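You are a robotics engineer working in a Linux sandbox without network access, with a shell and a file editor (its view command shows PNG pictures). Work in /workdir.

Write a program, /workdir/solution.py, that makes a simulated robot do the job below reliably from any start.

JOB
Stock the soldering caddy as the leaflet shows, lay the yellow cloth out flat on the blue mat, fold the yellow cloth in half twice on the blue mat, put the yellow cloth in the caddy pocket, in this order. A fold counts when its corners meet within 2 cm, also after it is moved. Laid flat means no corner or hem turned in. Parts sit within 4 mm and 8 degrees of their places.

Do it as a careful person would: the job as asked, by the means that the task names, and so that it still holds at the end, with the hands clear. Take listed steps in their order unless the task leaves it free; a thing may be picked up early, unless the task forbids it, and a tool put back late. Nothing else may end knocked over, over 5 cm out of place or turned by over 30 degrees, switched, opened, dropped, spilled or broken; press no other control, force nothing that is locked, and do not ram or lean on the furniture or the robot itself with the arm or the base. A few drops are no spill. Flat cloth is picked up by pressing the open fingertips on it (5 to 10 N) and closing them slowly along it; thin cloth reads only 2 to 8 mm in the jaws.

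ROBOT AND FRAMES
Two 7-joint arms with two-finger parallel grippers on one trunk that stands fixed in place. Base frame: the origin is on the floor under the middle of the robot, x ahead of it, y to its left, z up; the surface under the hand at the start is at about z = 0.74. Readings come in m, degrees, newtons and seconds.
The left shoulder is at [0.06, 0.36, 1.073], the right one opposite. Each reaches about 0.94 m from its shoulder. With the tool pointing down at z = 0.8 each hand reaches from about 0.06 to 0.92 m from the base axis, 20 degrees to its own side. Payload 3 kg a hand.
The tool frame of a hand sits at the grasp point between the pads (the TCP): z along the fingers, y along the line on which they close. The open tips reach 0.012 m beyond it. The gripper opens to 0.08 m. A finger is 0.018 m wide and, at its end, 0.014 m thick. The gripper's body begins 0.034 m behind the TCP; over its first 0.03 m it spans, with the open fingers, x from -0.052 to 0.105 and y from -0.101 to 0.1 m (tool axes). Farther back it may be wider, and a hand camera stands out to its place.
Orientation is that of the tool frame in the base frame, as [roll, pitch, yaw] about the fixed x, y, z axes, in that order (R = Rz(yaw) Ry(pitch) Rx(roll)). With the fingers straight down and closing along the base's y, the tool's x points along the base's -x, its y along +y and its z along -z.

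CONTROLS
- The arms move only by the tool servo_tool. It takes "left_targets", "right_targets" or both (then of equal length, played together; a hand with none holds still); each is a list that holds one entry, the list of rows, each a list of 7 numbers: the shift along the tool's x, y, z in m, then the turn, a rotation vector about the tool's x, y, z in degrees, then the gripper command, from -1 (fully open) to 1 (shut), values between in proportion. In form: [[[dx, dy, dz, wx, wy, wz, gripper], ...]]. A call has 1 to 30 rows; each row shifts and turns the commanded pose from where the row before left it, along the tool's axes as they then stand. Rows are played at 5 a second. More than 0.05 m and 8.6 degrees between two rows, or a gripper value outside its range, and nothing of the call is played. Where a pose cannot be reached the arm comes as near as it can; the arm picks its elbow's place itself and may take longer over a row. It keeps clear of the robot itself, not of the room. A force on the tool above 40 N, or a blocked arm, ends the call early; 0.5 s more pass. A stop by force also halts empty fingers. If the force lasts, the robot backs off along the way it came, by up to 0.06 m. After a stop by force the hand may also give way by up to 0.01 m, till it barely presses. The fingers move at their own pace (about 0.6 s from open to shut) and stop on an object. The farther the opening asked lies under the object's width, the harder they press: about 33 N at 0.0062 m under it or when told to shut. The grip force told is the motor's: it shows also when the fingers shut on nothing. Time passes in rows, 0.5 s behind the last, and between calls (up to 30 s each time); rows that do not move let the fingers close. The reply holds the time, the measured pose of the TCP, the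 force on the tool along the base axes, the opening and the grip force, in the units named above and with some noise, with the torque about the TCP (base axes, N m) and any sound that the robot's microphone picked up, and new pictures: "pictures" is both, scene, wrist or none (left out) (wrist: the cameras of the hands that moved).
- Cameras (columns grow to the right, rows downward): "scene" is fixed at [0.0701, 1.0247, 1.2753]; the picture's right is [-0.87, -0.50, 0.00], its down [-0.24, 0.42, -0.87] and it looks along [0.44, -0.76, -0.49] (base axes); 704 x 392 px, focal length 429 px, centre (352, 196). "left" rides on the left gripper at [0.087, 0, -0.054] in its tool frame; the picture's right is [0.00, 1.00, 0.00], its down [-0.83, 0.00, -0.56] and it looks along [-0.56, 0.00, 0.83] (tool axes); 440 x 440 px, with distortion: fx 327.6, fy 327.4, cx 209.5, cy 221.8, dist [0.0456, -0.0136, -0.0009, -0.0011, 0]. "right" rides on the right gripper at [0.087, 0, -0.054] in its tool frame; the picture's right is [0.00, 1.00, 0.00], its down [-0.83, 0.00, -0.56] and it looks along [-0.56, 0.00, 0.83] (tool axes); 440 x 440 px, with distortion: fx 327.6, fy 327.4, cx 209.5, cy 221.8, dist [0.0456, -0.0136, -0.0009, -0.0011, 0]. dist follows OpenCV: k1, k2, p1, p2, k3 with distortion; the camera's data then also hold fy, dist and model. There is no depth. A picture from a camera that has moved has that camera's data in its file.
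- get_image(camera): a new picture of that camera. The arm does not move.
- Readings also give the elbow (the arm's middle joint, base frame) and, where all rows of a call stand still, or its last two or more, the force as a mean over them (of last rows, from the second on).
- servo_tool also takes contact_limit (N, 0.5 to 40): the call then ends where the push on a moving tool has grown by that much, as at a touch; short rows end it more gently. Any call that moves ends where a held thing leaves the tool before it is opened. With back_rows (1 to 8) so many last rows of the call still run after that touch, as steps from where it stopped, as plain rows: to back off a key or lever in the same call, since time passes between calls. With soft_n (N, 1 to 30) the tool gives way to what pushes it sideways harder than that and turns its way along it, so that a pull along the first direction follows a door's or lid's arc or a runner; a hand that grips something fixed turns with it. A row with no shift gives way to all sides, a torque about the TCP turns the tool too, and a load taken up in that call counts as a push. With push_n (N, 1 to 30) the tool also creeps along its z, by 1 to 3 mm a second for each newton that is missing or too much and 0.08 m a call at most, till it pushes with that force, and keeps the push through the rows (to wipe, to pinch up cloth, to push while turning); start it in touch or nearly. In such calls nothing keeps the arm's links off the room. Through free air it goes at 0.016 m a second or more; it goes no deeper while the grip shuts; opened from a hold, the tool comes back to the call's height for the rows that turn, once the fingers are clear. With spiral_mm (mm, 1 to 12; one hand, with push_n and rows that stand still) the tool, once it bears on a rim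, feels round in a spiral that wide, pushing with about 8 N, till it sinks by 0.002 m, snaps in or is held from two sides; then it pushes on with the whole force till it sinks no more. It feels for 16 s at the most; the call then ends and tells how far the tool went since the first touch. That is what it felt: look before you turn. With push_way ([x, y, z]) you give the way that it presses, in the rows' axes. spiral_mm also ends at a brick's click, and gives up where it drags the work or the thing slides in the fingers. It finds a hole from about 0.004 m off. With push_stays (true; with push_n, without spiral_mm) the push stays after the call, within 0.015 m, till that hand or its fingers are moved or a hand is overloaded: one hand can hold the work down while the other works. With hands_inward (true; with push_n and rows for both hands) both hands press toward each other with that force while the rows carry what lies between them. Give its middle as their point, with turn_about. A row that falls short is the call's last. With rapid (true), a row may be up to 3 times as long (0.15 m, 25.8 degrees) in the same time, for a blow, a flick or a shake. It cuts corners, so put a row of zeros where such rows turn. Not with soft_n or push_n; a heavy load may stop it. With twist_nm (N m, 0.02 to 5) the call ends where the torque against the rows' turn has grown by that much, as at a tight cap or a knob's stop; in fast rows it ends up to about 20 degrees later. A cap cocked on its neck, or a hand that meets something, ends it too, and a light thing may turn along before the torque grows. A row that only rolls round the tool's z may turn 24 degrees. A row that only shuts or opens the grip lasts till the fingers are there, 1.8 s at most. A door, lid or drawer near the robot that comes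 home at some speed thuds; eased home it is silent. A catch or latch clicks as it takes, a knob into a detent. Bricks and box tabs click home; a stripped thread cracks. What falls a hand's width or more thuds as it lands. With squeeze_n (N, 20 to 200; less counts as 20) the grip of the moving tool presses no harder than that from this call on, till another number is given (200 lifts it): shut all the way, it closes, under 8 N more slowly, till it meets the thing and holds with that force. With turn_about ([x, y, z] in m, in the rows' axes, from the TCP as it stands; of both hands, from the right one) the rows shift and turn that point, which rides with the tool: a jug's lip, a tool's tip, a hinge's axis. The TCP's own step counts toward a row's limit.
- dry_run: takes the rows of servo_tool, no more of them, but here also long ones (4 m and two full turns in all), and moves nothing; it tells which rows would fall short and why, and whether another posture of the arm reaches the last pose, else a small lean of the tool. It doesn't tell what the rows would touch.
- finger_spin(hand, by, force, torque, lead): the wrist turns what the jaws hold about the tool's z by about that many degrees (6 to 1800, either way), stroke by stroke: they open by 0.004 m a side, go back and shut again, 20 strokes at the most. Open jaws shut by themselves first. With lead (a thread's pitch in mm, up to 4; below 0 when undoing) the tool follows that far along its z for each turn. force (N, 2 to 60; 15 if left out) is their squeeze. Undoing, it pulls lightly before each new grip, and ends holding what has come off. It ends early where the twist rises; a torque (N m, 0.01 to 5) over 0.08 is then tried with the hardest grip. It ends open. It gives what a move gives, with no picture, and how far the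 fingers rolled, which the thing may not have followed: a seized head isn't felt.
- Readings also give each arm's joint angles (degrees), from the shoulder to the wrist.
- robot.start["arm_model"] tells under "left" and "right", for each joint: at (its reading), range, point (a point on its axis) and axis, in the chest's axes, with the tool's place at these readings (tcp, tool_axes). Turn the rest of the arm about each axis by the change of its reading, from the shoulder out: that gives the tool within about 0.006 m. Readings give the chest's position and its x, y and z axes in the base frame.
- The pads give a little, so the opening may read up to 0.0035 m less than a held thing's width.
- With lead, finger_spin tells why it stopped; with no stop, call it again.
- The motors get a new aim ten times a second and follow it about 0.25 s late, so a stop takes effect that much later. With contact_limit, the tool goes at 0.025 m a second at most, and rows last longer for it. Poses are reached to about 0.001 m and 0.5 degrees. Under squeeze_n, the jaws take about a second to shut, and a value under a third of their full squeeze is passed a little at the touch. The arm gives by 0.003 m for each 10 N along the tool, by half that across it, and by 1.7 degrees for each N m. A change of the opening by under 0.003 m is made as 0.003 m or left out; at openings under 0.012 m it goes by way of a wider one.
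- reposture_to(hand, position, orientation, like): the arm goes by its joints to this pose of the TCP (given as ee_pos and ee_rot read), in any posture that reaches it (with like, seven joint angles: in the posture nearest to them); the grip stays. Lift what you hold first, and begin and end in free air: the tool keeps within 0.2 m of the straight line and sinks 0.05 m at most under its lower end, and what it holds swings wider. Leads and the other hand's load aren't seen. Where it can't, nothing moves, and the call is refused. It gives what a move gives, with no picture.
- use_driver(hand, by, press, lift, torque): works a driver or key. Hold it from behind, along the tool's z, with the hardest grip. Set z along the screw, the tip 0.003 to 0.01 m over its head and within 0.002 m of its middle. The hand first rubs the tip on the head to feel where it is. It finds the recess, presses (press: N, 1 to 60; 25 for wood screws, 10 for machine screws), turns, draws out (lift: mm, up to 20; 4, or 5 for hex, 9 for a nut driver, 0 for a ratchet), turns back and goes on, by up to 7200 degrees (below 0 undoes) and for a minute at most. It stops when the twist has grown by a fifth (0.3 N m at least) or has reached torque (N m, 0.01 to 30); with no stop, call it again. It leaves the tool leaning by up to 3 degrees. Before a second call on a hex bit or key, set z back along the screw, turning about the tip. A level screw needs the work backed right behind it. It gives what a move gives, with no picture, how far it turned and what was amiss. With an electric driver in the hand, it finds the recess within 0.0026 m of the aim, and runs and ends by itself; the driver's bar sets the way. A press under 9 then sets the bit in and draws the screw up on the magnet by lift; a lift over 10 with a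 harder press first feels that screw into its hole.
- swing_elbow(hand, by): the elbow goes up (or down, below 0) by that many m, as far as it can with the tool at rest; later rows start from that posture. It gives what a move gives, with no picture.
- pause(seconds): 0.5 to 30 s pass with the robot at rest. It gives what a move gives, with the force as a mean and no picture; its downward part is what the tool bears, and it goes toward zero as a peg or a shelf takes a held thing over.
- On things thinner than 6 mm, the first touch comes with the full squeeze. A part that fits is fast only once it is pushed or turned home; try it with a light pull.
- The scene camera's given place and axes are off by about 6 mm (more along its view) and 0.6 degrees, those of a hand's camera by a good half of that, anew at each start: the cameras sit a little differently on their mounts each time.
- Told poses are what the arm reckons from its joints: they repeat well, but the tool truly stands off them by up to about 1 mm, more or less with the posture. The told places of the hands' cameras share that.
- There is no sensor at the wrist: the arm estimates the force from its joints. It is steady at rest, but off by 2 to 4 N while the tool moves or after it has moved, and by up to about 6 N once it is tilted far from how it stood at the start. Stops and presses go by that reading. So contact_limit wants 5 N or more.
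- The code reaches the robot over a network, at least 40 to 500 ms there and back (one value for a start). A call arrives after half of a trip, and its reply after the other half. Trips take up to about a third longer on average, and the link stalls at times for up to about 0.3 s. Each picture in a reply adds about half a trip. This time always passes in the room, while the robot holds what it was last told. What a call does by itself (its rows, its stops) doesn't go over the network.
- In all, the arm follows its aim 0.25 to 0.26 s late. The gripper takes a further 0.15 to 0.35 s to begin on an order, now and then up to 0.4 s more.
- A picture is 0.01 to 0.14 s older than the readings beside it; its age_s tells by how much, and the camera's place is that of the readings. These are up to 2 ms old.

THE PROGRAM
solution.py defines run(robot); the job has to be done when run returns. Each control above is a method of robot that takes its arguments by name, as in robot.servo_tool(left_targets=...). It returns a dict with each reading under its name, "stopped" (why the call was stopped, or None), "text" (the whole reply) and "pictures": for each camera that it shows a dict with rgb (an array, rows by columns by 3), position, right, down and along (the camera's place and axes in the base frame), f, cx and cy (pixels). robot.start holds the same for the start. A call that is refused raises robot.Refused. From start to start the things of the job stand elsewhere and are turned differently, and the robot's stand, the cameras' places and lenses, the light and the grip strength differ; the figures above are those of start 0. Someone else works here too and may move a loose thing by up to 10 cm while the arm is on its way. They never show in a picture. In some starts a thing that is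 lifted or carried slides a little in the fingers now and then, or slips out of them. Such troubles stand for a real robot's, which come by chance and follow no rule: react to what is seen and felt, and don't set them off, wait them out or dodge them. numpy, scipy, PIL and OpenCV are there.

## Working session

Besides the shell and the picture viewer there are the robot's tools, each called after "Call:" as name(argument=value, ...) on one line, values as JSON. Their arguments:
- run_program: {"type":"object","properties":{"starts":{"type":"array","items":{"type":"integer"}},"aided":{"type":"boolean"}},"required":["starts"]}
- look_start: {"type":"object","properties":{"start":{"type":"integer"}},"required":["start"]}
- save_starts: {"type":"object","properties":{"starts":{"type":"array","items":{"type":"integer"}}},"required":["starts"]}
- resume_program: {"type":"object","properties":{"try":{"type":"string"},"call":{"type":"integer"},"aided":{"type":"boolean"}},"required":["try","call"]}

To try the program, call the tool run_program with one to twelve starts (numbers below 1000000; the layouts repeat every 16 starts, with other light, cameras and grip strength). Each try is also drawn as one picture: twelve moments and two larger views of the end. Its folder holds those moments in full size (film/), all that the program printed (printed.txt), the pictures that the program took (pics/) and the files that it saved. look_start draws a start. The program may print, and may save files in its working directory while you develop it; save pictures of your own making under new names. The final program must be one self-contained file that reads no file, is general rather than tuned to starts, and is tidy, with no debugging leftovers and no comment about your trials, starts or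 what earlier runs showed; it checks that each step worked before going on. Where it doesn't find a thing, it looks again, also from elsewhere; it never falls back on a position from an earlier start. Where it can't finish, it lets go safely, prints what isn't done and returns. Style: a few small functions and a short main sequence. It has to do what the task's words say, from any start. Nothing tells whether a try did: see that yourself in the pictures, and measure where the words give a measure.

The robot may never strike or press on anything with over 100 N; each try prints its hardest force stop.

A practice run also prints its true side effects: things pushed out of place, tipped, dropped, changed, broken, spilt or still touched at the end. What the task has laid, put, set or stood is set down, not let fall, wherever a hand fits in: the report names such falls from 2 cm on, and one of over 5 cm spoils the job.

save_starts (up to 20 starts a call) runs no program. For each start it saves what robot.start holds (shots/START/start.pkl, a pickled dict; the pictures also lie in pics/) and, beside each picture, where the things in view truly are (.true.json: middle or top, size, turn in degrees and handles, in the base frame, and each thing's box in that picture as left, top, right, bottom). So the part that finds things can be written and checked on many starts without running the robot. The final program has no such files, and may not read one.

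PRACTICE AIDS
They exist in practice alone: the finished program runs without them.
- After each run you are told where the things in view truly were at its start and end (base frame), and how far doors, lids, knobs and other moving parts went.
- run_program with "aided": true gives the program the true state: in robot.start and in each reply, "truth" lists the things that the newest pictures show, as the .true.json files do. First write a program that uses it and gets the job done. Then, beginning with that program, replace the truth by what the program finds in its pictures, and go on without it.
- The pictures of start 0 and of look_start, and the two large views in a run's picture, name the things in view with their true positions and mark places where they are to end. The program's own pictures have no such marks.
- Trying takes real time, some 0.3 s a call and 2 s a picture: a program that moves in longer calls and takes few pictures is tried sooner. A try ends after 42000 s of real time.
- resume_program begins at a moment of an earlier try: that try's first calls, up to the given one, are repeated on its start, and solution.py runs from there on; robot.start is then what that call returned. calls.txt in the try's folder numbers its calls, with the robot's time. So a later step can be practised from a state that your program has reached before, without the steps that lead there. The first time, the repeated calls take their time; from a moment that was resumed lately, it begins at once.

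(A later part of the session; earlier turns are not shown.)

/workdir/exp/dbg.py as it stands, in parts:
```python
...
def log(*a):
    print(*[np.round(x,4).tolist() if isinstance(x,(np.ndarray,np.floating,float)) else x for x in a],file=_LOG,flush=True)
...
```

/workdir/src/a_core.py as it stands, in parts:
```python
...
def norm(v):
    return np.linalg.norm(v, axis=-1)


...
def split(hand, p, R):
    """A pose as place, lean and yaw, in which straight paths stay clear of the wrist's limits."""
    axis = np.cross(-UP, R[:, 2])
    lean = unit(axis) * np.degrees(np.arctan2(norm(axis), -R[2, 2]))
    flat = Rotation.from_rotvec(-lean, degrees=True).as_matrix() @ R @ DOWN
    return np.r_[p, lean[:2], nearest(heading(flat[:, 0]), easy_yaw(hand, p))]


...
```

```bash
cd /workdir && cat src/a_core.py src/d_bench.py
```

```text
import itertools

import cv2
import numpy as np
from scipy import ndimage
from scipy.optimize import least_squares
from scipy.spatial import ConvexHull
from scipy.spatial.transform import Rotation

HANDS = ("left", "right")
SHOULDER = {"left": np.array([0.06, 0.36, 1.073]), "right": np.array([0.06, -0.36, 1.073])}
LENS = np.array([0.087, 0.0, -0.054])
UP = np.array([0.0, 0.0, 1.0])
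DOWN = np.diag([-1.0, 1.0, -1.0])
MAT = 0.74


class Unfinished(Exception):
    """The job can't be taken any further."""


# ---------------------------------------------------------------- geometry

def unit(v):
    return np.asarray(v, float) / max(np.linalg.norm(v), 1e-12)


def norm(v):
    return np.linalg.norm(v, axis=-1)


def turn(axis, degrees):
    return Rotation.from_rotvec(unit(axis) * degrees, degrees=True).as_matrix()


def swing(a, b):
    """The least turn that takes one unit vector to another."""
    return turn(np.cross(a, b), np.degrees(np.arctan2(norm(np.cross(a, b)), a @ b)))


def heading(v):
    return np.degrees(np.arctan2(v[1], v[0]))


def toward(degrees):
    return np.array([np.cos(np.radians(degrees)), np.sin(np.radians(degrees))])


def across(v):
    """The level vector a quarter turn to the left of v."""
    return np.array([-v[1], v[0]])


def nearest(angle, to, period=360):
    return to + (angle - to + period / 2) % period - period / 2


def above(xy, height):
    return np.array([xy[0], xy[1], MAT + height])


def compose(a, b):
    """A pose given in the axes of another; a pose is a place and axes."""
    return a[0] + a[1] @ b[0], a[1] @ b[1]


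def inverse(pose):
    return -pose[0] @ pose[1], pose[1].T


def shifted(pose, x):
    return pose[0] + x[:3], Rotation.from_rotvec(x[3:]).as_matrix() @ pose[1]


def placed(points, pose):
    return pose[0] + points @ pose[1].T


def raised(pose, by):
    return pose[0] + UP * by, pose[1]


def angle_between(R, S):
    return np.degrees(Rotation.from_matrix(S.T @ R).magnitude())


def tool(yaw=0.0, pitch=0.0):
    """Fingers down and turned by yaw; a pitch above 0 swings the tips to the camera's side."""
    return turn(UP, yaw) @ turn([0, 1, 0], pitch) @ DOWN


def leaned(R, way, degrees):
    """R with the fingertips swung toward a level direction."""
    return turn([way[1], -way[0], 0], degrees) @ R


def easy_yaw(hand, p):
    """The yaw at which the last wrist joint is in the middle of its range."""
    return heading(p[:2] - SHOULDER[hand][:2]) + (-45 if hand == "left" else 45)


def reach_left(hand, p, R=DOWN):
    """How far inside the arm's reach a pose lies (below 0: outside)."""
    wrist = p - 0.21 * R[:, 2] - SHOULDER[hand]
    return min(0.718 - np.hypot(norm(wrist[:2]) - 0.088, wrist[2]), norm(wrist[:2]) - 0.315)


def in_reach(hand, p, R):
    """The pose, leaned as little as the arm needs to get there."""
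    out = unit(p[:2] - SHOULDER[hand][:2])
    tries = (leaned(R, out, lean) for lean in sorted(range(-40, 42, 2), key=abs))
    return p, next((S for S in tries if reach_left(hand, p, S) > 0.004), R)


def tip_depth(R, opening):
    """How far the fingertips reach below the TCP."""
    return abs(R[2]) @ [0.009, opening / 2 + 0.014, 0.012]


def box(low, high):
    return np.array(list(itertools.product(*zip(low, high))), float)


def circle(radius, z):
    return np.c_[toward(np.arange(0, 360, 10)).T * radius, np.full(36, z)]


def fingers(opening):
    """The corners of both fingers in the tool's axes."""
    side = [(0, 0.012), (0.014, 0.012), (0.027, -0.016), (0.027, -0.034), (0, -0.034)]
    return np.array([[(x, s * (opening / 2 + y), z) for y, z in side for x in (-0.01, 0.01)] for s in (1, -1)])


PALM = [box((-0.023, -0.102, -0.045), (0.023, 0.102, -0.034)), box((-0.03, -0.102, -0.11), (0.03, 0.102, -0.045)),
        box((-0.052, -0.017, -0.088), (0, 0.017, -0.046)), box((0, -0.016, -0.085), (0.116, 0.016, -0.048)),
        np.r_[circle(0.05, -0.27)[::3], circle(0.05, -0.1)[::3]]]


def forearm(hand, p, R):
    """Where the elbow and the wrist are when the elbow is up."""
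    shoulder, z = SHOULDER[hand], R[:, 2]
    top = p - 0.21 * z
    wrist = top - 0.088 * unit(top - shoulder - (top - shoulder) @ z * z)
    way, far = unit(wrist - shoulder), norm(wrist - shoulder)
    part = (far ** 2 + 0.327 ** 2 - 0.393 ** 2) / (2 * far)
    return shoulder + part * way + np.sqrt(max(0.327 ** 2 - part ** 2, 0)) * unit(UP - way[2] * way), wrist


def wrist_bend(hand, p, R):
    """The angle between forearm and tool; the wrist flails where it is small."""
    elbow, wrist = forearm(hand, p, R)
    return np.degrees(np.arccos(unit(wrist - elbow) @ R[:, 2]))


def arm_balls(hand, p, R):
    """Balls (middles, radii) that cover the forearm and the hand."""
    body = np.array([[0, 0, -0.21], [0, 0, -0.15], [0, 0.07, -0.07], [0, -0.07, -0.07], [-0.02, 0, -0.07], [0.095, 0, -0.067]])
    return np.r_[np.linspace(*forearm(hand, p, R), 7), placed(body, (p, R))], np.array([0.06] * 8 + [0.05, 0.032, 0.032, 0.032, 0.022])


def arms_apart(left, right):
    """The clearance between the arms at two poses."""
    (a, r), (b, s) = arm_balls("left", *left), arm_balls("right", *right)
    return (norm(a[:, None] - b) - r[:, None] - s).min()


# ---------------------------------------------------------------- moving

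def split(hand, p, R):
    """A pose as place, lean and yaw, in which straight paths stay clear of the wrist's limits."""
    axis = np.cross(-UP, R[:, 2])
    lean = unit(axis) * np.degrees(np.arctan2(norm(axis), -R[2, 2]))
    flat = Rotation.from_rotvec(-lean, degrees=True).as_matrix() @ R @ DOWN
    return np.r_[p, lean[:2], nearest(heading(flat[:, 0]), easy_yaw(hand, p))]


def join(a):
    return a[:3], Rotation.from_rotvec([a[3], a[4], 0], degrees=True).as_matrix() @ tool(a[5])


class Rig:
    """The robot, moved by poses in the base frame."""

    def __init__(self, robot):
        self.robot, self.now = robot, robot.start
        self.opening = {hand: min(self.width(hand), 0.08) for hand in HANDS}
        self.mount = {hand: np.zeros(6) for hand in HANDS}
        self.keep_off = lambda p, R: p

    def pose(self, hand):
        angles = self.now[hand + "_ee_rot"]
        return np.array(self.now[hand + "_ee_pos"]), Rotation.from_euler("xyz", angles, degrees=True).as_matrix()

    def width(self, hand):
        return self.now[hand + "_grip_width"]

    def view(self, hand):
        reply = self.robot.get_image(camera=hand)
        note_truth(reply)  #DEV
        p, R = self.pose(hand)
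        return View(reply["pictures"][hand], self.mount[hand], p + fingers(self.width(hand)) @ R.T)

    def rows(self, hand, track):
        (p, R), rows = self.pose(hand), []
        for q, S, opening in track:
            spin = Rotation.from_matrix(R.T @ S).as_rotvec(degrees=True)
            rows.append([float(v) for v in (*R.T @ (q - p), *spin, np.clip(1 - opening / 0.04, -1, 1))])
            p, R = q, S
        return [rows]

    def rows_done(self, tracks):
        """How far a call for both hands got; it ends at a row that falls short."""
        off = sum(np.array([norm(p - self.pose(h)[0]) + angle_between(R, self.pose(h)[1]) / 1000 for p, R, _ in track[:30]])
                  for h, track in tracks.items())
        if off[-1] > 0.012: log("  ENDED", self.now["t"], len(off) - np.argmin(off[::-1]), len(off), off.min())  #DEV
        return len(off) - (np.argmin(off[::-1]) if off[-1] > 0.012 else 0)

    def play(self, tracks, **options):
        """Plays one (place, axes, opening) per row and hand; tells why it was stopped, if it was."""
        for call in range(10):
            if not all(self.is_at(h, *track[0][:2], 0.0499, 8.5) for h, track in tracks.items()):
                bridge = self.steps({h: track[:1] for h, track in tracks.items()}, 0.2)
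                tracks = {h: [*bridge[h], *track[1:]] for h, track in tracks.items()}
                log("  LAG", self.now["t"], len(bridge[next(iter(bridge))]))  #DEV
            self.now = self.robot.servo_tool(**{h + "_targets": self.rows(h, track[:30]) for h, track in tracks.items()}, **options)
            done = self.rows_done(tracks) if len(tracks) > 1 and not self.now["stopped"] and "push_n" not in options else 30
            self.opening.update({h: track[:done][-1][2] for h, track in tracks.items()})
            tracks = {h: track[done:] for h, track in tracks.items()}
            note_truth(self.now)  #DEV
            if self.now["stopped"]: log("  STOP", self.now["t"], self.now["stopped"][:150])  #DEV
            if self.now["stopped"] or not any(tracks.values()):
                break
        return self.now["stopped"]

    def steps(self, ways, speed):
        """Rows through each hand's goals (place, axes or None[, opening]), the hands keeping step."""
        at = {h: np.r_[split(h, *self.pose(h)), self.opening[h]] for h in ways}
        tracks = {h: [] for h in ways}
        for goals in zip(*ways.values()):
            to = {h: np.r_[np.r_[g[0], at[h][3:6]] if g[1] is None else split(h, *g[:2]), g[2] if g[2:] else at[h][6]]
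                  for h, g in zip(ways, goals)}
            steps = max(max(norm((to[h] - at[h])[:3]) * 5 / speed, norm((to[h] - at[h])[3:6]) / 7 - 0.01, 1) for h in ways)
            for s, h in itertools.product(np.linspace(0, 1, int(np.ceil(steps)) + 1)[1:], ways):
                a = at[h] + s * (to[h] - at[h])
                tracks[h].append((*join(a), a[6]))
            at = to
        return tracks

    def tracks(self, ways, speed):
        """The steps through the goals, bent round what is in the way."""
        return self.steps({h: [(self.keep_off(p, R), R, opening) for p, R, opening in track]
                           for h, track in self.steps(ways, speed).items()}, 0.245)

    def move(self, ways, speed=0.2, **options):
        return self.play(self.tracks(ways, speed), **options)

    def is_at(self, hand, p, R, gap=0.003, degrees=1.5):
        q, S = self.pose(hand)
        return norm(q - p) < gap and angle_between(R, S) < degrees

    def go(self, ways, speed=0.24):
        """Moves through free air and makes up for what fell short; tells whether the hands got there."""
        ends = {h: [track[-1]] for h, track in self.tracks(ways, speed).items()}
        for attempt in range(3):
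            if self.move(ends if attempt else ways, speed):
                return False
            if all(self.is_at(h, *ends[h][0][:2]) for h in ends):
                return True
            log("  SHORT", self.now["t"], {h: np.round(split(h, *self.pose(h)) - split(h, *ends[h][0][:2]), 3).tolist() for h in ends})  #DEV
        return False

    def can_reach(self, ways):
        """Whether the arms get through the goals, each other and their own limits counted."""
        tracks = {h: track[(len(track) - 1) % 4::4] for h, track in self.tracks(ways, 0.24).items()}
        try:
            text = self.robot.dry_run(**{h + "_targets": self.rows(h, track[-30:]) for h, track in tracks.items()})["text"]
        except self.robot.Refused as why:
            log("  REFUSED", why)  #DEV
            return False
        if "every row is in reach" not in text: log("  dry", text[:400].replace("\n", " "))  #DEV
        return "every row is in reach" in text

    def unwind(self, hand, goal=None):
        """Brings an elbow that has swung aside back up, or a stuck arm to its goal; the hand must be in free air."""
        angles, (p, R) = self.now[hand + "_joint angles"], goal or self.pose(hand)
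        if abs(angles[2]) < 25 and (abs(angles[4]) < 25 or R[2, 2] > -0.95) and self.is_at(hand, p, R, 0.02, 8):
            return
        side, out = 1 if hand == "right" else -1, heading(p[:2] - SHOULDER[hand][:2])
        like = [side * out, 0, 0, 120, 0, 60, side * (out - split(hand, p, R)[5])]
        try:
            self.now = self.robot.reposture_to(hand=hand, position=p.tolist(), like=[float(a) for a in like],
                                               orientation=Rotation.from_matrix(R).as_euler("xyz", degrees=True).tolist())
            log("  unwind", hand, angles, self.now[hand + "_joint angles"])  #DEV
        except self.robot.Refused as why:
            log("  unwind refused", why)  #DEV
            pass

    def travel(self, hand, p, R):
        """Takes the empty hand to a pose high over the bench, keeping it off its shoulder."""
        here, out = self.pose(hand)[0], self.pose(hand)[0] - SHOULDER[hand]
        clear = here + np.r_[unit(out[:2]) * max(0.42 - norm(out[:2]), 0), max(MAT + 0.16 - here[2], 0)]
        self.go({hand: [(clear, None)] * bool(norm(clear - here) > 0.01) + [(p, R, 0.08)]})
        self.unwind(hand, (p, R))

    def lift(self, hands, height):
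        """Takes the hands straight up to at least this height over the mat."""
        self.move({h: [(np.maximum(self.pose(h)[0], [-9, -9, MAT + height]), None)] for h in hands})


# ---------------------------------------------------------------- the bench

CELL = 0.002
LEVELS = MAT + 0.0001 + np.r_[np.arange(0, 0.11, 0.002), np.arange(0.11, 0.28, 0.01)]
FIXTURES = [box((-0.135, -0.285, -0.032), (0.135, 0.215, -0.022)), box((-0.106, -0.271, -0.03), (0.106, 0.065, -0.018)),
            box((-0.122, -0.285, -0.03), (0.122, -0.27, -0.012)), box((-0.122, 0.06, -0.03), (0.122, 0.082, -0.012)),
            box((-0.106, -0.064, -0.02), (0.106, 0.065, 0)), box((-0.106, -0.271, -0.02), (0.106, -0.264, 0)),
            box((-0.106, -0.271, -0.02), (-0.1, 0, 0)), box((0.1, -0.271, -0.02), (0.106, 0, 0)),
            box((-0.2, -0.82, -0.032), (0.3, -0.775, 0.015))]
SHELF = np.array([0.25, 0.11, 0.285])


class Bench:
    """Where the caddy and the parts are, and where the mat has been seen to be free."""

    def __init__(self, caddy, parts, views):
        self.caddy, self.parts = caddy, parts
        board = placed(np.mgrid[-0.12:0.12:0.005, 0.085:0.205:0.005, -0.022:-0.021].reshape(3, -1).T, caddy)
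        self.grey = np.nanmedian(np.vstack([sample(view.rgb, view.pixels(board), np.nan) for view in views]), 0)
        self.grid = np.mgrid[-0.36:0.46:CELL, -0.8:0.66:CELL, 0:1][..., 0].transpose(1, 2, 0) + above(caddy[0], 0)
        self.free = self.grid[..., 0] < caddy[0][0] + np.where(self.grid[..., 1] < caddy[0][1] - 0.66, 0.28, 0.15)
        self.corner, self.pocket = placed(np.array([[-0.185, -0.285, 0], [0, -0.164, 0]]), caddy)[:, :2]

    def note(self, view):
        self.free |= sample((blue(view) | yellow(view)) & ~view.covered_by(view.fingers, 3), view.pixels(self.grid)) > 0.5
        return classify(view, self.parts, self.grey)

    def cells(self, points):
        return (points[..., :2] - self.grid[0, 0, :2]) / CELL

    def footprint(self, corners):
        mask = np.zeros(self.free.shape, np.uint8)
        return cv2.fillConvexPoly(mask, cv2.convexHull(np.int32(self.cells(corners)[:, ::-1] * 16)), 1, shift=4) > 0

    def solids(self, but=()):
        return [solid for part in self.parts if part.pose and part not in but for solid in part.at()]

    def heights(self, solids):
        """The height of everything on the bench; what is not known behind the board is taken to rise like the leaflet."""
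        for solid in solids:
            self.free |= cv2.dilate(np.uint8(self.footprint(solid)), np.ones((7, 7))) > 0
        patches = ndimage.label(self.free)[0]
        heights = MAT + np.clip(2.7 * CELL * (cv2.distanceTransform(np.uint8(patches != patches[0, 0]), cv2.DIST_L2, 5) - 1), 0, 0.265)
        for solid in [placed(corners, self.caddy) for corners in FIXTURES] + solids:
            faces, under = ConvexHull(solid).equations, self.footprint(solid)
            faces = faces[faces[:, 2] > 0.05]
            heights[under] = np.maximum(heights[under], ((self.grid[under][:, :2] @ faces[:, :2].T + faces[:, 3]) / -faces[:, 2]).min(1))
        return heights

    def under_shelf(self, pose):
        """Whether the hand keeps clear of the wall shelf behind the board."""
        return not (placed(placed(PALM_SKIN, pose), inverse(self.caddy)) > SHELF).all(1).any()

    def seat(self, part, yaw):
        return compose(self.caddy, (np.r_[part.hole, HOLE_FLOOR - CADDY_TOP + part.size[2] / 2], turn(UP, yaw)))


def skin(solids, step):
    """Points all over the faces of convex solids."""
    weights = np.array([(a, b, 40 - a - b) for a in range(41) for b in range(41 - a)]) / 40
    points = np.vstack([weights @ corners[face] for corners in solids for face in ConvexHull(corners).simplices])
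    return points[np.unique(np.round(points / step), axis=0, return_index=True)[1]]


PALM_SKIN = skin(PALM, 0.008)
FINGER_SKIN = skin([box((-0.009, 0, -0.008), (0.009, 0.014, 0.012)), box((-0.0105, 0.005, -0.034), (0.0105, 0.027, -0.008))], 0.003)


class Terrain:
    """The room that the bench leaves to a hand that comes straight down."""

    def __init__(self, bench, solids):
        self.bench, self.heights = bench, bench.heights(solids)
        gaps = [cv2.distanceTransform(np.uint8(self.heights < z), cv2.DIST_L2, 5) * CELL for z in LEVELS]
        self.gaps = np.array([0 * gaps[0]] + gaps, np.float32)

    def cell(self, points):
        return tuple(np.clip(np.int32(self.bench.cells(points) + 0.5), 0, np.array(self.heights.shape) - 1).T)

    def room(self, points):
        """The level distance from each point to anything that is as high."""
        return self.gaps[(np.searchsorted(LEVELS, points[:, 2]), *self.cell(points))] - CELL / 2

    def room_for_hand(self, pose, opening):
        finger = FINGER_SKIN + [0, opening / 2, 0]
        return min(self.room(placed(np.r_[finger, finger * [1, -1, 1]], raised(pose, -0.001))).min(),
                   self.room(placed(PALM_SKIN, raised(pose, -0.003))).min() - 0.005)

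    def keep_off(self, p, R):
        """The place, drawn back as far as it takes to keep the gripper's body off the things on the bench."""
        places, palm = p + np.arange(0, 0.3, 0.005)[:, None] * [-1, 0, 0.3], PALM_SKIN @ R.T - 0.003 * UP
        q = next((q for q in places if self.room(q + palm).min() > 0), p)  #DEV
        if norm(q - p) > 0.001 and p[2] < MAT + 0.06: log("  KEPT OFF", p, q - p)  #DEV
        return next((q for q in places if self.room(q + palm).min() > 0), p)
```

```bash
cd /workdir && ls runs | tail -20; cat t_track.py; cat lc.sh; cat t_ops.py
```

```text
039_start644
039_start646
039_start648
039_start650
039_start651
039_start652
039_start653
039_start655
040_start656
040_start657
040_start660
040_start661
040_start662
040_start665
040_start674
040_start679
040_start680
040_start682
040_start686
040_start687
# each corner through the folds. t_track.py RUN starts..
import sys,re,numpy as np,glob
def P(l):
    return np.c_[np.array(eval(re.search(r' xy (\[\[.*?\]\])',l)[1])),eval(re.search(r' z (\[.*?\])',l)[1])].astype(float)
for s in sys.argv[2:]:
    L=open('runs/%s_start%s/log.txt'%(sys.argv[1],s)).read().split('\n'); flat=None
    for i,l in enumerate(L):
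        if l.startswith('close'):
            c=np.array(eval(l[6:l.index(' open')]))
            if float(l.split('open ')[1].split()[0])>.85: flat=(c-[0,0,.74])*1000
        if l.startswith('ONCE'):
            q=flat-flat.mean(0); o=[int(np.argmax(q[:,:2]@d)) for d in ((-1,.8),(.8,1),(1,-.8),(-.8,-1))]; c=P(l)[o]
            print(s,'flat z NL FL FR NR',flat[o,2].round().astype(int).tolist(),end=' ')
            u=c[0,:2]+c[1,:2]-c[2,:2]-c[3,:2]; u/=np.linalg.norm(u); A=np.c_[u,[-u[1],u[0]]]
            print('| once far-near (along,across)',((c[[1,2],:2]-c[[0,3],:2])@A).round().astype(int).tolist(),'z',c[:,2].astype(int).tolist())
        if l.startswith(('TWICE','POCKET','stack gaps','down','carried')):
            c=P(l)[o]; h=0
            if not l.startswith(('POCKET','down','carried')): h=np.radians(float([k for k in L if k.startswith('  place')][2].split('] ')[1].split()[0]))
            A=np.array([[np.cos(h),-np.sin(h)],[np.sin(h),np.cos(h)]]); q=np.c_[(c[:,:2]-c[:,:2].mean(0))@A,c[:,2]]
            print('    ',l.split()[0],'u,v,z',str(q.round().astype(int).tolist()).replace(', ',','))
#!/bin/bash
# lc.sh RUN START.. : compact cloth log
R=$1; shift
for s in "$@"; do echo "== $s"; python3 - runs/${R}_start$s/log.txt <<'P'
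import sys,re,numpy as np
out=''
T=open(sys.argv[1]).read()
for l in T[max(T.find('END stock'),0):].split('\n'):
    l=l.rstrip()
    if l.startswith(('state','close')):
        c=np.array(eval(l[6:l.index(' open')])); o=l.split('open ')[1].split()[0]
        if l.startswith('state'): out+='\n%s'%o
        elif float(o)>.6: out+=' >%s'%o
        if float(o)>.85: out+=' z%s s%d'%(''.join('%d,'%round((z-.74)*1000) for z in c[:,2])[:-1],1000*min(np.linalg.norm(c[i]-c[i-1]) for i in range(4)))
    elif l.startswith('  flat?'):
        a=re.findall(r'-?[0-9.]+(?:e-?\d+)?',l[7:]); a=list(map(float,a))
        if a[0]>.84: out+=' [a%.2f %d,%d m%d d%d]'%(a[0],a[1]*1000,a[2]*1000,max(a[3:7])*1000,a[7]*1000)
    elif l.startswith('  plan'): out+=' P%.1f'%float(l.split()[1])
    elif l.startswith('  sweep'): out+=' SW'+l.split()[1][0]+('top' if 'True' in l else '')
    elif l.startswith('  LOOP'): a=l.split(); out+=' b%s%s'%(a[1][3:].ljust(2,'0'),'h' if float(a[3]) else '')
    elif l.startswith('  KEPT'): out+='' if out.endswith('kept') else ' kept'
    elif l.startswith('pinched'): out+=' w'+'/'.join('%.1f'%(float(x)*1000) for x in re.findall(r' w ([0-9.]+)',l))
    elif l.startswith('tightened'): a=l.split(); out+=' T%s-%s'%(a[1][2:],a[3][2:])
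    elif 'laid flipped' in l: out+=' F' if 'True' in l else ' N'
    elif 'PINCH FAILED' in l: out+=' FAILED'
    elif l.startswith('  STOP'): out+=' !left' if 'left the tool' in l else '' if 'changed by as much' in l else ' !force'
    elif l.startswith('  ENDED'): out+=' ended'
    elif l.startswith('  REGRIP'): out+=' regrip'
    elif l.startswith('  fetch'): out+=' FETCH'
    elif l.startswith('  hem lacks'): out+=' lacks%d'%(1000*float(l.split()[2]))
    elif l.startswith('  SHORT'): out+=' short'
    elif l.startswith('  wipe'): out+='~' if float(l.split()[-1])>0 else '~x'
    elif 'ridge margins' in l: out+=' rm%d'%(1000*min(eval(l[l.index('['):])))
    elif l.startswith('AIM'): out+='\n   '+l.replace('.0,',',').replace('.0]',']').replace(', ',',')[:70]
    elif l.startswith(('ONCE','TWICE','POCKET','stack gaps')): out+=' '+re.sub(r' xy .*\]\] ',' ',l).replace(', ',',').split(' top')[0]
    elif 'folded?' in l: out+=l.replace('.0,',',').replace('.0]',']').replace(', ',',')[1:]
print(out[1:])
P
done
# stats of spreads: t_ops.py RUN..
import sys,re,glob,numpy as np
R=[]
for run in sys.argv[1:]:
  for f in sorted(glob.glob(f'runs/{run}_start*/log.txt')):
    op=None; a=None
    for l in open(f):
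        if l.startswith('state'):
            b=float(l.split('open ')[1].split()[0])
            if op and 'kind' in op: op['to']=b; R.append(op)
            op={'from':b,'f':f[5:17],'stop':0}
        elif op is None: continue
        elif l.startswith('  plan'): op['worth']=float(l.split()[1]); op['kind']='P'
        elif l.startswith('  sweep'): op['kind']='SW'
        elif l.startswith('pinched') and 'w' not in op:
            op['w']=[float(x)*1000 for x in re.findall(r' w ([0-9.]+)',l)]; m=re.search(r'stretch \[(.*?)\]',l); op['st']=min(map(float,m[1].split())) if m else np.nan
        elif 'laid flipped' in l: op['flip']='True' in l
        elif l.startswith('  STOP') and 'changed by as much' not in l: op['stop']+=1
        elif l.startswith('AIM'): op=None
P=[o for o in R if o['kind']=='P' and 'flip' in o]
def show(t,S):
    if S: print('%-34s n%3d  from %.2f to %.2f  gain>.12: %2d  loss<-.05: %2d  >=.97: %d'%(t,len(S),np.mean([o['from'] for o in S]),np.mean([o['to'] for o in S]),sum(o['to']-o['from']>.12 for o in S),sum(o['to']-o['from']<-.05 for o in S),sum(o['to']>=.97 for o in S)))
for lo,hi in((0,.45),(.45,.8),(.8,1.1)):
    S=[o for o in P if lo<=o['from']<hi]
    for fl in (True,False): show(f'{lo}-{hi} flip {fl}',[o for o in S if o['flip']==fl])
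    for a,b in((0,3.15),(3.15,4.5),(4.5,99)): show(f'   wmax {a}-{b}',[o for o in S if a<=max(o['w'])<b])
    for a,b in((-1,.1),(.1,.5),(.5,1.3),(1.3,2.4),(2.4,9)): show(f'   worth {a}-{b}',[o for o in S if a<=o['worth']<b])
    show('   stops',[o for o in S if o['stop']]); show('   no stops',[o for o in S if not o['stop']])
show('sweeps',[o for o in R if o['kind']=='SW'])
```

```bash
cd /workdir && cat > t_gap.py <<'E'
# xy and 3D gaps by stage. t_gap.py RUNS
import sys,re,glob,numpy as np
def P(l): return np.c_[np.array(eval(re.search(r' xy (\[\[.*?\]\])',l)[1])),eval(re.search(r' z (\[.*?\])',l)[1])].astype(float)
for run in sys.argv[1:]:
  for f in sorted(glob.glob(f'runs/{run}_start*/log.txt')):
    L=open(f).read().split('\n'); flat=None; out=''
    for l in L:
        if l.startswith('close'):
            c=np.array(eval(l[6:l.index(' open')]))
            if float(l.split('open ')[1].split()[0])>.85: flat=(c-[0,0,.74])*1000
        if l.startswith('ONCE'):
            q=flat-flat.mean(0); o=[int(np.argmax(q[:,:2]@d)) for d in ((-1,.8),(.8,1),(1,-.8),(-.8,-1))]; c=P(l)[o]
            out+='\n%s z%s once xy%s 3d%s'%(f[5:17].replace('_start','_'),str(flat[o,2].round().astype(int).tolist()).replace(' ',''),*[[int(np.linalg.norm((c[a]-c[b])[:k])) for a,b in((0,1),(2,3))] for k in(2,3)])
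        if l.startswith(('TWICE','POCKET')):
            c=P(l)[o]; out+=' | %s xy%d 3d%d'%(l[0],*[max(np.linalg.norm((a-b)[:k]) for a in c for b in c) for k in(2,3)])
            if l[0]=='P': out+=' u%s'%(c[:,0]-np.median(c[:,0])).astype(int).tolist()+' v%s'%(c[:,1]-np.median(c[:,1])).astype(int).tolist()+' z%s'%(c[:,2]-14).astype(int).tolist()
    if out: print(out[1:].replace(', ',','))
E
python3 t_gap.py 038 039 040
```

```text
038_576 z[11,8,1,4] once xy[22,5] 3d[25,5] | T xy37 3d37 | P xy170 3d171 u[10,5,-5,-20] v[74,-74,-81,89] z[20,6,-13,8]
038_593 z[3,4,1,5] once xy[0,1] 3d[4,2] | T xy15 3d15 | P xy20 3d20 u[5,6,-5,-13] v[-6,2,2,-2] z[8,1,1,1]
038_595 z[18,10,2,7] once xy[5,6] 3d[20,15] | T xy15 3d31 | P xy18 3d31 u[0,6,0,-9] v[-6,6,4,-4] z[31,20,7,1]
038_600 z[11,8,4,19] once xy[8,17] 3d[22,26] | T xy112 3d114
038_602 z[11,11,1,13] once xy[6,7] 3d[11,14] | T xy100 3d100
038_623 z[9,1,1,10] once xy[1,1] 3d[5,3] | T xy20 3d21 | P xy83 3d83 u[23,23,-25,-23] v[23,27,-40,-23] z[7,6,1,2]
038_631 z[7,14,5,11] once xy[1,1] 3d[11,14] | T xy44 3d44
039_640 z[17,1,1,14] once xy[6,2] 3d[10,6] | T xy18 3d28 | T xy26 3d32
039_641 z[1,12,1,12] once xy[1,6] 3d[1,16] | T xy33 3d33 | P xy33 3d33 u[-7,11,7,-22] v[5,-5,6,-10] z[3,2,1,1]
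039_641 z[15,4,10,13] once xy[12,4] 3d[18,17] | T xy15 3d27 | P xy14 3d28 u[2,7,-3,-2] v[-10,2,-2,3] z[25,17,12,1]
039_642 z[8,1,1,1] once xy[2,4] 3d[6,4]
039_642 z[12,1,1,13] once xy[7,3] 3d[14,8] | T xy34 3d34 | P xy86 3d89 u[-3,49,-16,3] v[29,-29,-33,44] z[20,27,1,5]
039_642 z[1,2,1,18] once xy[8,15] 3d[8,19]
039_643 z[5,1,1,21] once xy[2,11] 3d[3,20]
039_643 z[14,15,21,6] once xy[15,2] 3d[21,10] | T xy25 3d30 | P xy26 3d27 u[-13,12,4,-4] v[-4,4,-8,9] z[24,16,16,1]
039_646 z[11,20,17,15] once xy[17,16] 3d[25,25]
039_650 z[14,1,1,12] once xy[5,5] 3d[9,13] | T xy26 3d27 | T xy25 3d26 | P xy26 3d30 u[-12,0,0,0] v[5,0,0,-17] z[16,9,1,1]
039_651 z[1,16,6,1] once xy[1,6] 3d[2,7] | T xy16 3d18 | T xy17 3d18
039_651 z[17,3,1,9] once xy[14,1] 3d[21,7] | T xy46 3d50
039_652 z[3,1,3,14] once xy[7,8] 3d[7,19] | T xy29 3d29 | T xy30 3d30
039_653 z[5,1,1,14] once xy[2,7] 3d[4,14] | T xy20 3d20 | P xy22 3d23 u[-6,7,3,-3] v[2,0,0,-19] z[10,4,1,1]
039_653 z[8,6,5,14] once xy[18,6] 3d[25,16] | T xy16 3d27 | T xy23 3d30
039_655 z[9,1,1,6] once xy[20,7] 3d[20,8] | T xy41 3d43
039_655 z[6,1,1,15] once xy[10,14] 3d[11,20]
040_656 z[16,1,2,1] once xy[6,5] 3d[11,6] | T xy21 3d29 | P xy34 3d38 u[-6,10,6,-21] v[-18,-3,3,9] z[23,11,2,1]
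040_657 z[11,14,1,11] once xy[4,5] 3d[16,10] | T xy17 3d22 | P xy29 3d29 u[-4,7,4,-15] v[-4,-13,8,4] z[19,2,1,1]
040_660 z[12,1,18,16] once xy[20,12] 3d[24,25] | T xy31 3d35 | P xy33 3d37 u[-6,6,11,-22] v[12,-14,-1,1] z[20,21,14,1]
040_661 z[6,1,1,13] once xy[4,6] 3d[5,8] | T xy24 3d27
040_665 z[13,1,1,9] once xy[13,1] 3d[25,4] | T xy34 3d41
040_674 z[13,1,13,21] once xy[5,18] 3d[7,31] | T xy31 3d34 | P xy39 3d43 u[9,24,-13,-9] v[-8,1,14,-1] z[34,29,23,1]
040_679 z[14,1,2,13] once xy[4,6] 3d[10,14] | T xy32 3d35 | P xy41 3d42 u[-5,7,5,-22] v[-7,-9,7,18] z[21,13,1,1]
040_680 z[2,9,17,11] once xy[1,1] 3d[2,17]
040_682 z[3,1,1,16] once xy[7,9] 3d[7,19]
```

```bash
cd /workdir && cat > t_side.py <<'E'
# flat states: side lengths and lips. t_side.py RUNS
import sys,re,glob,numpy as np
for run in sys.argv[1:]:
  for f in sorted(glob.glob(f'runs/{run}_start*/log.txt')):
    L=open(f).read().split('\n'); flat=None
    for l in L:
        if l.startswith('close'):
            c=np.array(eval(l[6:l.index(' open')])); flat=(c-[0,0,.74])*1000; op=l.split('open ')[1].split()[0]
        if l.startswith('  flat?'): fl=l
        if l.startswith('AIM'):
            q=flat-flat.mean(0); o=[int(np.argmax(q[:,:2]@d)) for d in ((-1,.8),(.8,1),(1,-.8),(-.8,-1))]; c=flat[o]
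            print(f[5:17].replace('_start','_'),o,'z',c[:,2].round().astype(int),'L F R N',[int(round(np.linalg.norm((c[i]-c[(i+1)%4])[:2])-295)) for i in range(4)],op,re.sub(r'0\.0*','',fl[fl.index(']')+2:fl.rindex(']')+1]))
E
python3 t_side.py 038 039 040; cat t_top.py t_pic.py mp.py
```

```text
038_576 [0, 1, 2, 3] z [11  8  1  4] L F R N [-3, -7, -2, -8] 0.96 [2, 5, 4, 2]
038_576 [0, 0, 2, 2] z [14 14  5  5] L F R N [-295, 4, -295, 4] 0.51 [2, 5, 4, 2]
038_580 [3, 0, 1, 2] z [12  4  1  7] L F R N [-3, 3, 0, -4] 0.99 [, 1, 3, 2]
038_593 [3, 2, 1, 0] z [3 4 1 5] L F R N [1, 2, 0, -2] 1.0 [2, 1, 3, 1]
038_593 [2, 2, 0, 1] z [1 1 9 7] L F R N [-295, 1, -294, 1] 0.51 [2, 1, 3, 1]
038_595 [3, 2, 1, 0] z [18 10  2  7] L F R N [-10, -11, -9, -4] 0.98 [1, 2, 11, 1]
038_595 [2, 2, 1, 0] z [ 1  1  9 23] L F R N [-295, -9, -288, -3] 0.5 [1, 2, 11, 1]
038_600 [2, 1, 0, 3] z [11  8  4 19] L F R N [-5, 0, -15, -7] 1.0 [1, 1, , 5]
038_600 [1, 2, 3, 0] z [ 1 22 21  1] L F R N [-287, -6, -278, 1] 0.5 [1, 1, , 5]
038_602 [2, 1, 0, 3] z [11 11  1 13] L F R N [-10, -1, -7, -15] 0.96 [1, 7, 2, 8]
038_602 [1, 2, 3, 0] z [ 1 11 14  1] L F R N [-289, 1, -288, 1] 0.52 [1, 7, 2, 8]
038_623 [3, 2, 1, 0] z [ 9  1  1 10] L F R N [-6, 1, -3, -5] 0.97 [2, 4, 4, 1]
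038_623 [3, 3, 0, 0] z [12 12 12 12] L F R N [-295, 3, -295, 3] 0.51 [2, 4, 4, 1]
038_631 [2, 3, 0, 1] z [ 7 14  5 11] L F R N [-7, -5, -3, -5] 0.99 [2, 3, 3, 1]
038_631 [3, 3, 1, 0] z [ 1  1 15  1] L F R N [-295, -1, -294, 0] 0.51 [2, 3, 3, 1]
039_640 [3, 0, 1, 2] z [17  1  1 14] L F R N [-7, 2, -7, -3] 0.99 [1, 1, 4, 2]
039_641 [2, 1, 0, 3] z [ 1 12  1 12] L F R N [-5, -1, -3, -15] 0.98 [6, 1, 3, 5]
039_641 [1, 0, 3, 2] z [15  4 10 13] L F R N [-13, -3, -7, -1] 1.0 [1, 3, 2, 1]
039_642 [3, 2, 1, 0] z [8 1 1 1] L F R N [-1, -5, -2, -11] 0.99 [2, 1, 5, 5]
039_642 [3, 2, 1, 0] z [12  1  1 13] L F R N [-6, -1, -5, -13] 0.97 [1, 3, 3, 1]
039_642 [2, 1, 0, 3] z [ 1  2  1 18] L F R N [0, 0, -13, -12] 0.98 [1, 3, 4, 6]
039_643 [2, 3, 0, 1] z [ 5  1  1 21] L F R N [-2, -1, -11, -21] 0.98 [4, 5, 4, 7]
039_643 [1, 0, 3, 2] z [14 15 21  6] L F R N [-14, -9, -5, -16] 1.0 [6, 2, 2, 2]
039_646 [0, 3, 2, 1] z [11 20 17 15] L F R N [-9, -23, -13, -13] 0.97 [1, 6, 1, 3]
039_650 [2, 3, 0, 1] z [14  1  1 12] L F R N [-6, -6, -5, -4] 1.0 [3, 5, 3, 3]
039_651 [0, 1, 2, 3] z [ 1 16  6  1] L F R N [-10, -6, 0, -9] 0.99 [4, 3, , 5]
039_651 [1, 2, 3, 0] z [17  3  1  9] L F R N [-17, 0, 0, -4] 0.98 [6, 1, 3, 1]
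039_652 [2, 3, 0, 1] z [ 3  1  3 14] L F R N [-1, -2, -2, -14] 0.98 [3, 5, 2, 5]
039_653 [0, 1, 2, 3] z [ 5  1  1 14] L F R N [1, -2, -3, -9] 1.0 [1, 3, 4, 3]
039_653 [0, 3, 2, 1] z [ 8  6  5 14] L F R N [-2, -10, -10, -3] 0.97 [1, 7, 3, 1]
039_655 [2, 3, 0, 1] z [9 1 1 6] L F R N [-16, -15, -1, -12] 0.98 [1, 6, 4, 7]
039_655 [2, 3, 0, 1] z [ 6  1  1 15] L F R N [0, -5, -7, -4] 0.99 [1, 6, 1, 4]
040_656 [1, 2, 3, 0] z [16  1  2  1] L F R N [-10, -5, -30, -19] 0.96 [4, 3, 8, 8]
040_657 [0, 3, 2, 1] z [11 14  1 11] L F R N [-11, -3, -1, 0] 0.99 [2, 2, 1, 2]
040_660 [2, 1, 0, 3] z [12  1 18 16] L F R N [-8, -13, -21, -8] 0.99 [2, 5, 7, 4]
040_661 [0, 3, 2, 1] z [ 6  1  1 13] L F R N [-2, 0, -10, -7] 0.99 [1, 6, 6, 5]
040_665 [3, 2, 1, 0] z [13  1  1  9] L F R N [-13, -5, -4, -7] 1.0 [8, 3, 7, 4]
040_674 [2, 1, 0, 3] z [13  1 13 21] L F R N [-6, 0, -25, -11] 0.98 [1, 4, 5, 7]
040_679 [0, 3, 2, 1] z [14  1  2 13] L F R N [-7, -3, -6, -7] 0.99 [1, 7, 3, 3]
040_680 [3, 0, 1, 2] z [ 2  9 17 11] L F R N [-11, -11, -14, -7] 0.97 [1, 2, 7, 5]
040_682 [2, 3, 0, 1] z [ 3  1  1 16] L F R N [-2, -8, -10, -7] 0.98 [1, 5, 7, 1]
# rectified, contrast-stretched close pictures of folded cloths with true corners. t_top.py RUN lo hi [skip]
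from off import *
import warnings; warnings.simplefilter('ignore')
globals().update({k:v for k,v in vars(S).items() if k[0]!='_' and k not in('view','log')}); S.log=lambda *a:0
ims=[]; lo,hi=map(float,sys.argv[2:4]); seen=set()
for run in sorted(glob.glob('runs/'+sys.argv[1]+'_*')):
    s=int(run.split('start')[1]); L=[l for l in open(run+'/log.txt') if l.startswith(('state','close'))]; b=np.array(start_truth(s)['caddy board']['centre'][:2])-[.185,.25]
    mount=np.array(eval([l for l in open(run+'/log.txt') if l.startswith('SETUP')][0].split(' ',2)[2])[2])
    F=[f for f in pics(run)[1:] if (v:=view(f)).R[2,2]<-.85 and v.at[2]>1.10 and v.at[1]<b[1]-.05 and (abs(v.at[2]-1.21)<.008 or abs(v.at[2]-1.11)<.008)]
    F=F[-len(L):] if len(F)>len(L) else F
    for f,l in zip(F,L):
        o=float(l.split('open ')[1].split()[0])
        if l.startswith('close') and lo<o<hi and s not in seen:
            seen.add(s); v=view(f); v.aim(mount); c=np.array(eval(l[6:l.index(' open')])); m,u,size=cloth_in(v,.003).frame(toward(55))
            a,bb=np.meshgrid(np.linspace(-.17,.17,510),np.linspace(.1,-.1,300)); P=np.concatenate([m+a[...,None]*u+bb[...,None]*across(u),a[...,None]*0+.743],-1)
            q=v.pixels(P).astype(np.float32); im=cv2.remap(v.shot['rgb'][:,:,::-1],q[...,0],q[...,1],cv2.INTER_CUBIC).astype(float)
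            g=im[...,1]+im[...,2]; y=im[...,2]>im[...,0]*1.5; g=np.clip(150+(g/np.median(g[y])-1)*700,0,255); im=np.uint8(np.dstack([g*np.where(y,1,0)+~y*120,g*y,g*y]))
            for p in c:
                w=v.on_level(v.pixels(p),.743)[0][:2]-m; cv2.circle(im,(int((.17+w@u)*1500),int((.1-w@across(u))*1500)),3,(0,0,255),-1)
            cv2.putText(im,f'{s} {os.path.basename(f)[:3]} z{((c[:,2]-.74)*1000).round()}',(3,12),0,.42,(255,255,255),1); ims.append(im)
grid(ims[:6],2)
# t_pic.py RUN START pattern -> picture numbers whose camera lies nearest to the logged hand places
import sys,re,glob,json,numpy as np
r='runs/%s_start%s/'%(sys.argv[1],sys.argv[2])
P=[(f.split('/')[-1][:-5],json.load(open(f))) for f in sorted(glob.glob(r+'pics/*.json')) if 'true' not in f]
for l in open(r+'log.txt'):
    if re.search(sys.argv[3],l):
        out=[]
        for h,p in re.findall(r'\| ([lr]) (\[[^\]]*\])',l):
            p=np.array(eval(p)); best=[]
            for n,j in P:
                if n[4]==h and 'position' in j:
                    rt,dn,al=(np.array(j[k]) for k in('right','down','along')); x=-.83*dn-.56*al; z=-.56*dn+.83*al
                    best.append((np.linalg.norm(np.array(j['position'])-.087*x+.054*z-p),n))
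            out.append(min(best)[1][:5].replace('_',''))
        print(l[:40].strip(),*out)
#!/usr/bin/env python3
# mp.py cols scale crop(y0:y1 or -) RUN:name,name ...   names like 125r, or -3l (3rd picture of that camera from the end)
import sys,glob,cv2,numpy as np,os
cols=int(sys.argv[1]); sc=float(sys.argv[2]); y0,y1=(0,440) if sys.argv[3]=='-' else map(int,sys.argv[3].split(':')); ims=[]
for a in sys.argv[4:]:
    r,names=a.split(':'); run=sorted(glob.glob('runs/'+r.replace('_','_start')+'*'))[0]
    for n in names.split(','):
        cam={'l':'left','r':'right'}[n[-1]]; k=int(n[:-1]); f=sorted(glob.glob(f'{run}/pics/*_{cam}.png'))[k] if k<0 else f'{run}/pics/{k:03d}_{cam}.png'
        im=cv2.imread(f)[::-1,::-1][y0:y1]; im=cv2.resize(im,None,fx=sc,fy=sc,interpolation=cv2.INTER_AREA if sc<1 else cv2.INTER_CUBIC)
        cv2.putText(im,run[-3:]+':'+os.path.basename(f)[:5],(3,im.shape[0]-5),0,.45,(0,0,255),1); ims.append(im)
while len(ims)%cols: ims.append(ims[0]*0)
cv2.imwrite('v/m.png',np.vstack([np.hstack(ims[i:i+cols]) for i in range(0,len(ims),cols)]))
```

```bash
cd /workdir && for s in 657 661 665 679 682 660; do python3 t_pic.py 040 $s '^SIDE' | sed "s/^/$s /"; grep '^side' runs/040_start$s/log.txt | cut -c1-150; done
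```

```text
657 SIDE t 299.5 real 1470 | r [0.558, -0.42 154r
side [[0.439, -0.071, 0.751], [0.449, -0.366, 0.751], [0.743, -0.357, 0.741], [0.723, -0.066, 0.754]] open 0.99 top 0.754 
661 SIDE t 511.1 real 2895 | r [0.5684, -0.5 219r
661 SIDE t 590.2 real 3275 | r [0.5641, -0.4 254r
661 SIDE t 648.2 real 3612 | r [0.5638, -0.4 278r
side [[0.418, -0.18, 0.769], [0.46, -0.454, 0.745], [0.735, -0.41, 0.741], [0.674, -0.13, 0.752]] open 0.92 top 0.769 
side [[0.68, -0.118, 0.746], [0.729, -0.41, 0.741], [0.448, -0.454, 0.754], [0.394, -0.178, 0.751]] open 0.98 top 0.755 
side [[0.39, -0.172, 0.746], [0.454, -0.453, 0.753], [0.735, -0.403, 0.741], [0.677, -0.114, 0.741]] open 0.99 top 0.754 
665 SIDE t 376.1 real 1838 | r [0.5686, -0.4 207r
665 SIDE t 867.1 real 4795 | r [0.5617, -0.4 433r
side [[0.462, -0.442, 0.749], [0.745, -0.376, 0.741], [0.68, -0.093, 0.741], [0.406, -0.159, 0.753]] open 1.0 top 0.753 
side [[0.461, -0.447, 0.741], [0.4, -0.179, 0.765], [0.658, -0.092, 0.741], [0.714, -0.355, 0.741]] open 0.98 top 0.765 
679 SIDE t 382.7 real 1939 | r [0.5231, -0.4 184r
679 SIDE t 767.7 real 4378 | r [0.5328, -0.5 341r
side [[0.359, -0.161, 0.754], [0.407, -0.445, 0.753], [0.693, -0.402, 0.742], [0.643, -0.114, 0.741]] open 0.99 top 0.754 
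side [[0.368, -0.175, 0.741], [0.661, -0.143, 0.746], [0.685, -0.408, 0.741], [0.414, -0.449, 0.76]] open 0.94 top 0.76 
682 SIDE t 478.9 real 2819 | r [0.5104, -0.5 223r
side [[0.681, -0.46, 0.741], [0.397, -0.489, 0.756], [0.361, -0.203, 0.743], [0.653, -0.174, 0.741]] open 0.98 top 0.756 
660 SIDE t 645.9 real 3714 | r [0.5106, -0.4 274r
660 SIDE t 701.4 real 4047 | r [0.5214, -0.4 299r
side [[0.392, -0.435, 0.741], [0.291, -0.188, 0.759], [0.535, -0.068, 0.741], [0.639, -0.327, 0.741]] open 0.97 top 0.759 
side [[0.653, -0.317, 0.758], [0.55, -0.054, 0.741], [0.286, -0.167, 0.752], [0.403, -0.429, 0.756]] open 0.99 top 0.758 
```

```bash
cd /workdir && ./mp.py 2 1.7 60:380 040_657:154r 040_661:278r 040_665:207r 040_679:184r
```

```text
(no output)
```

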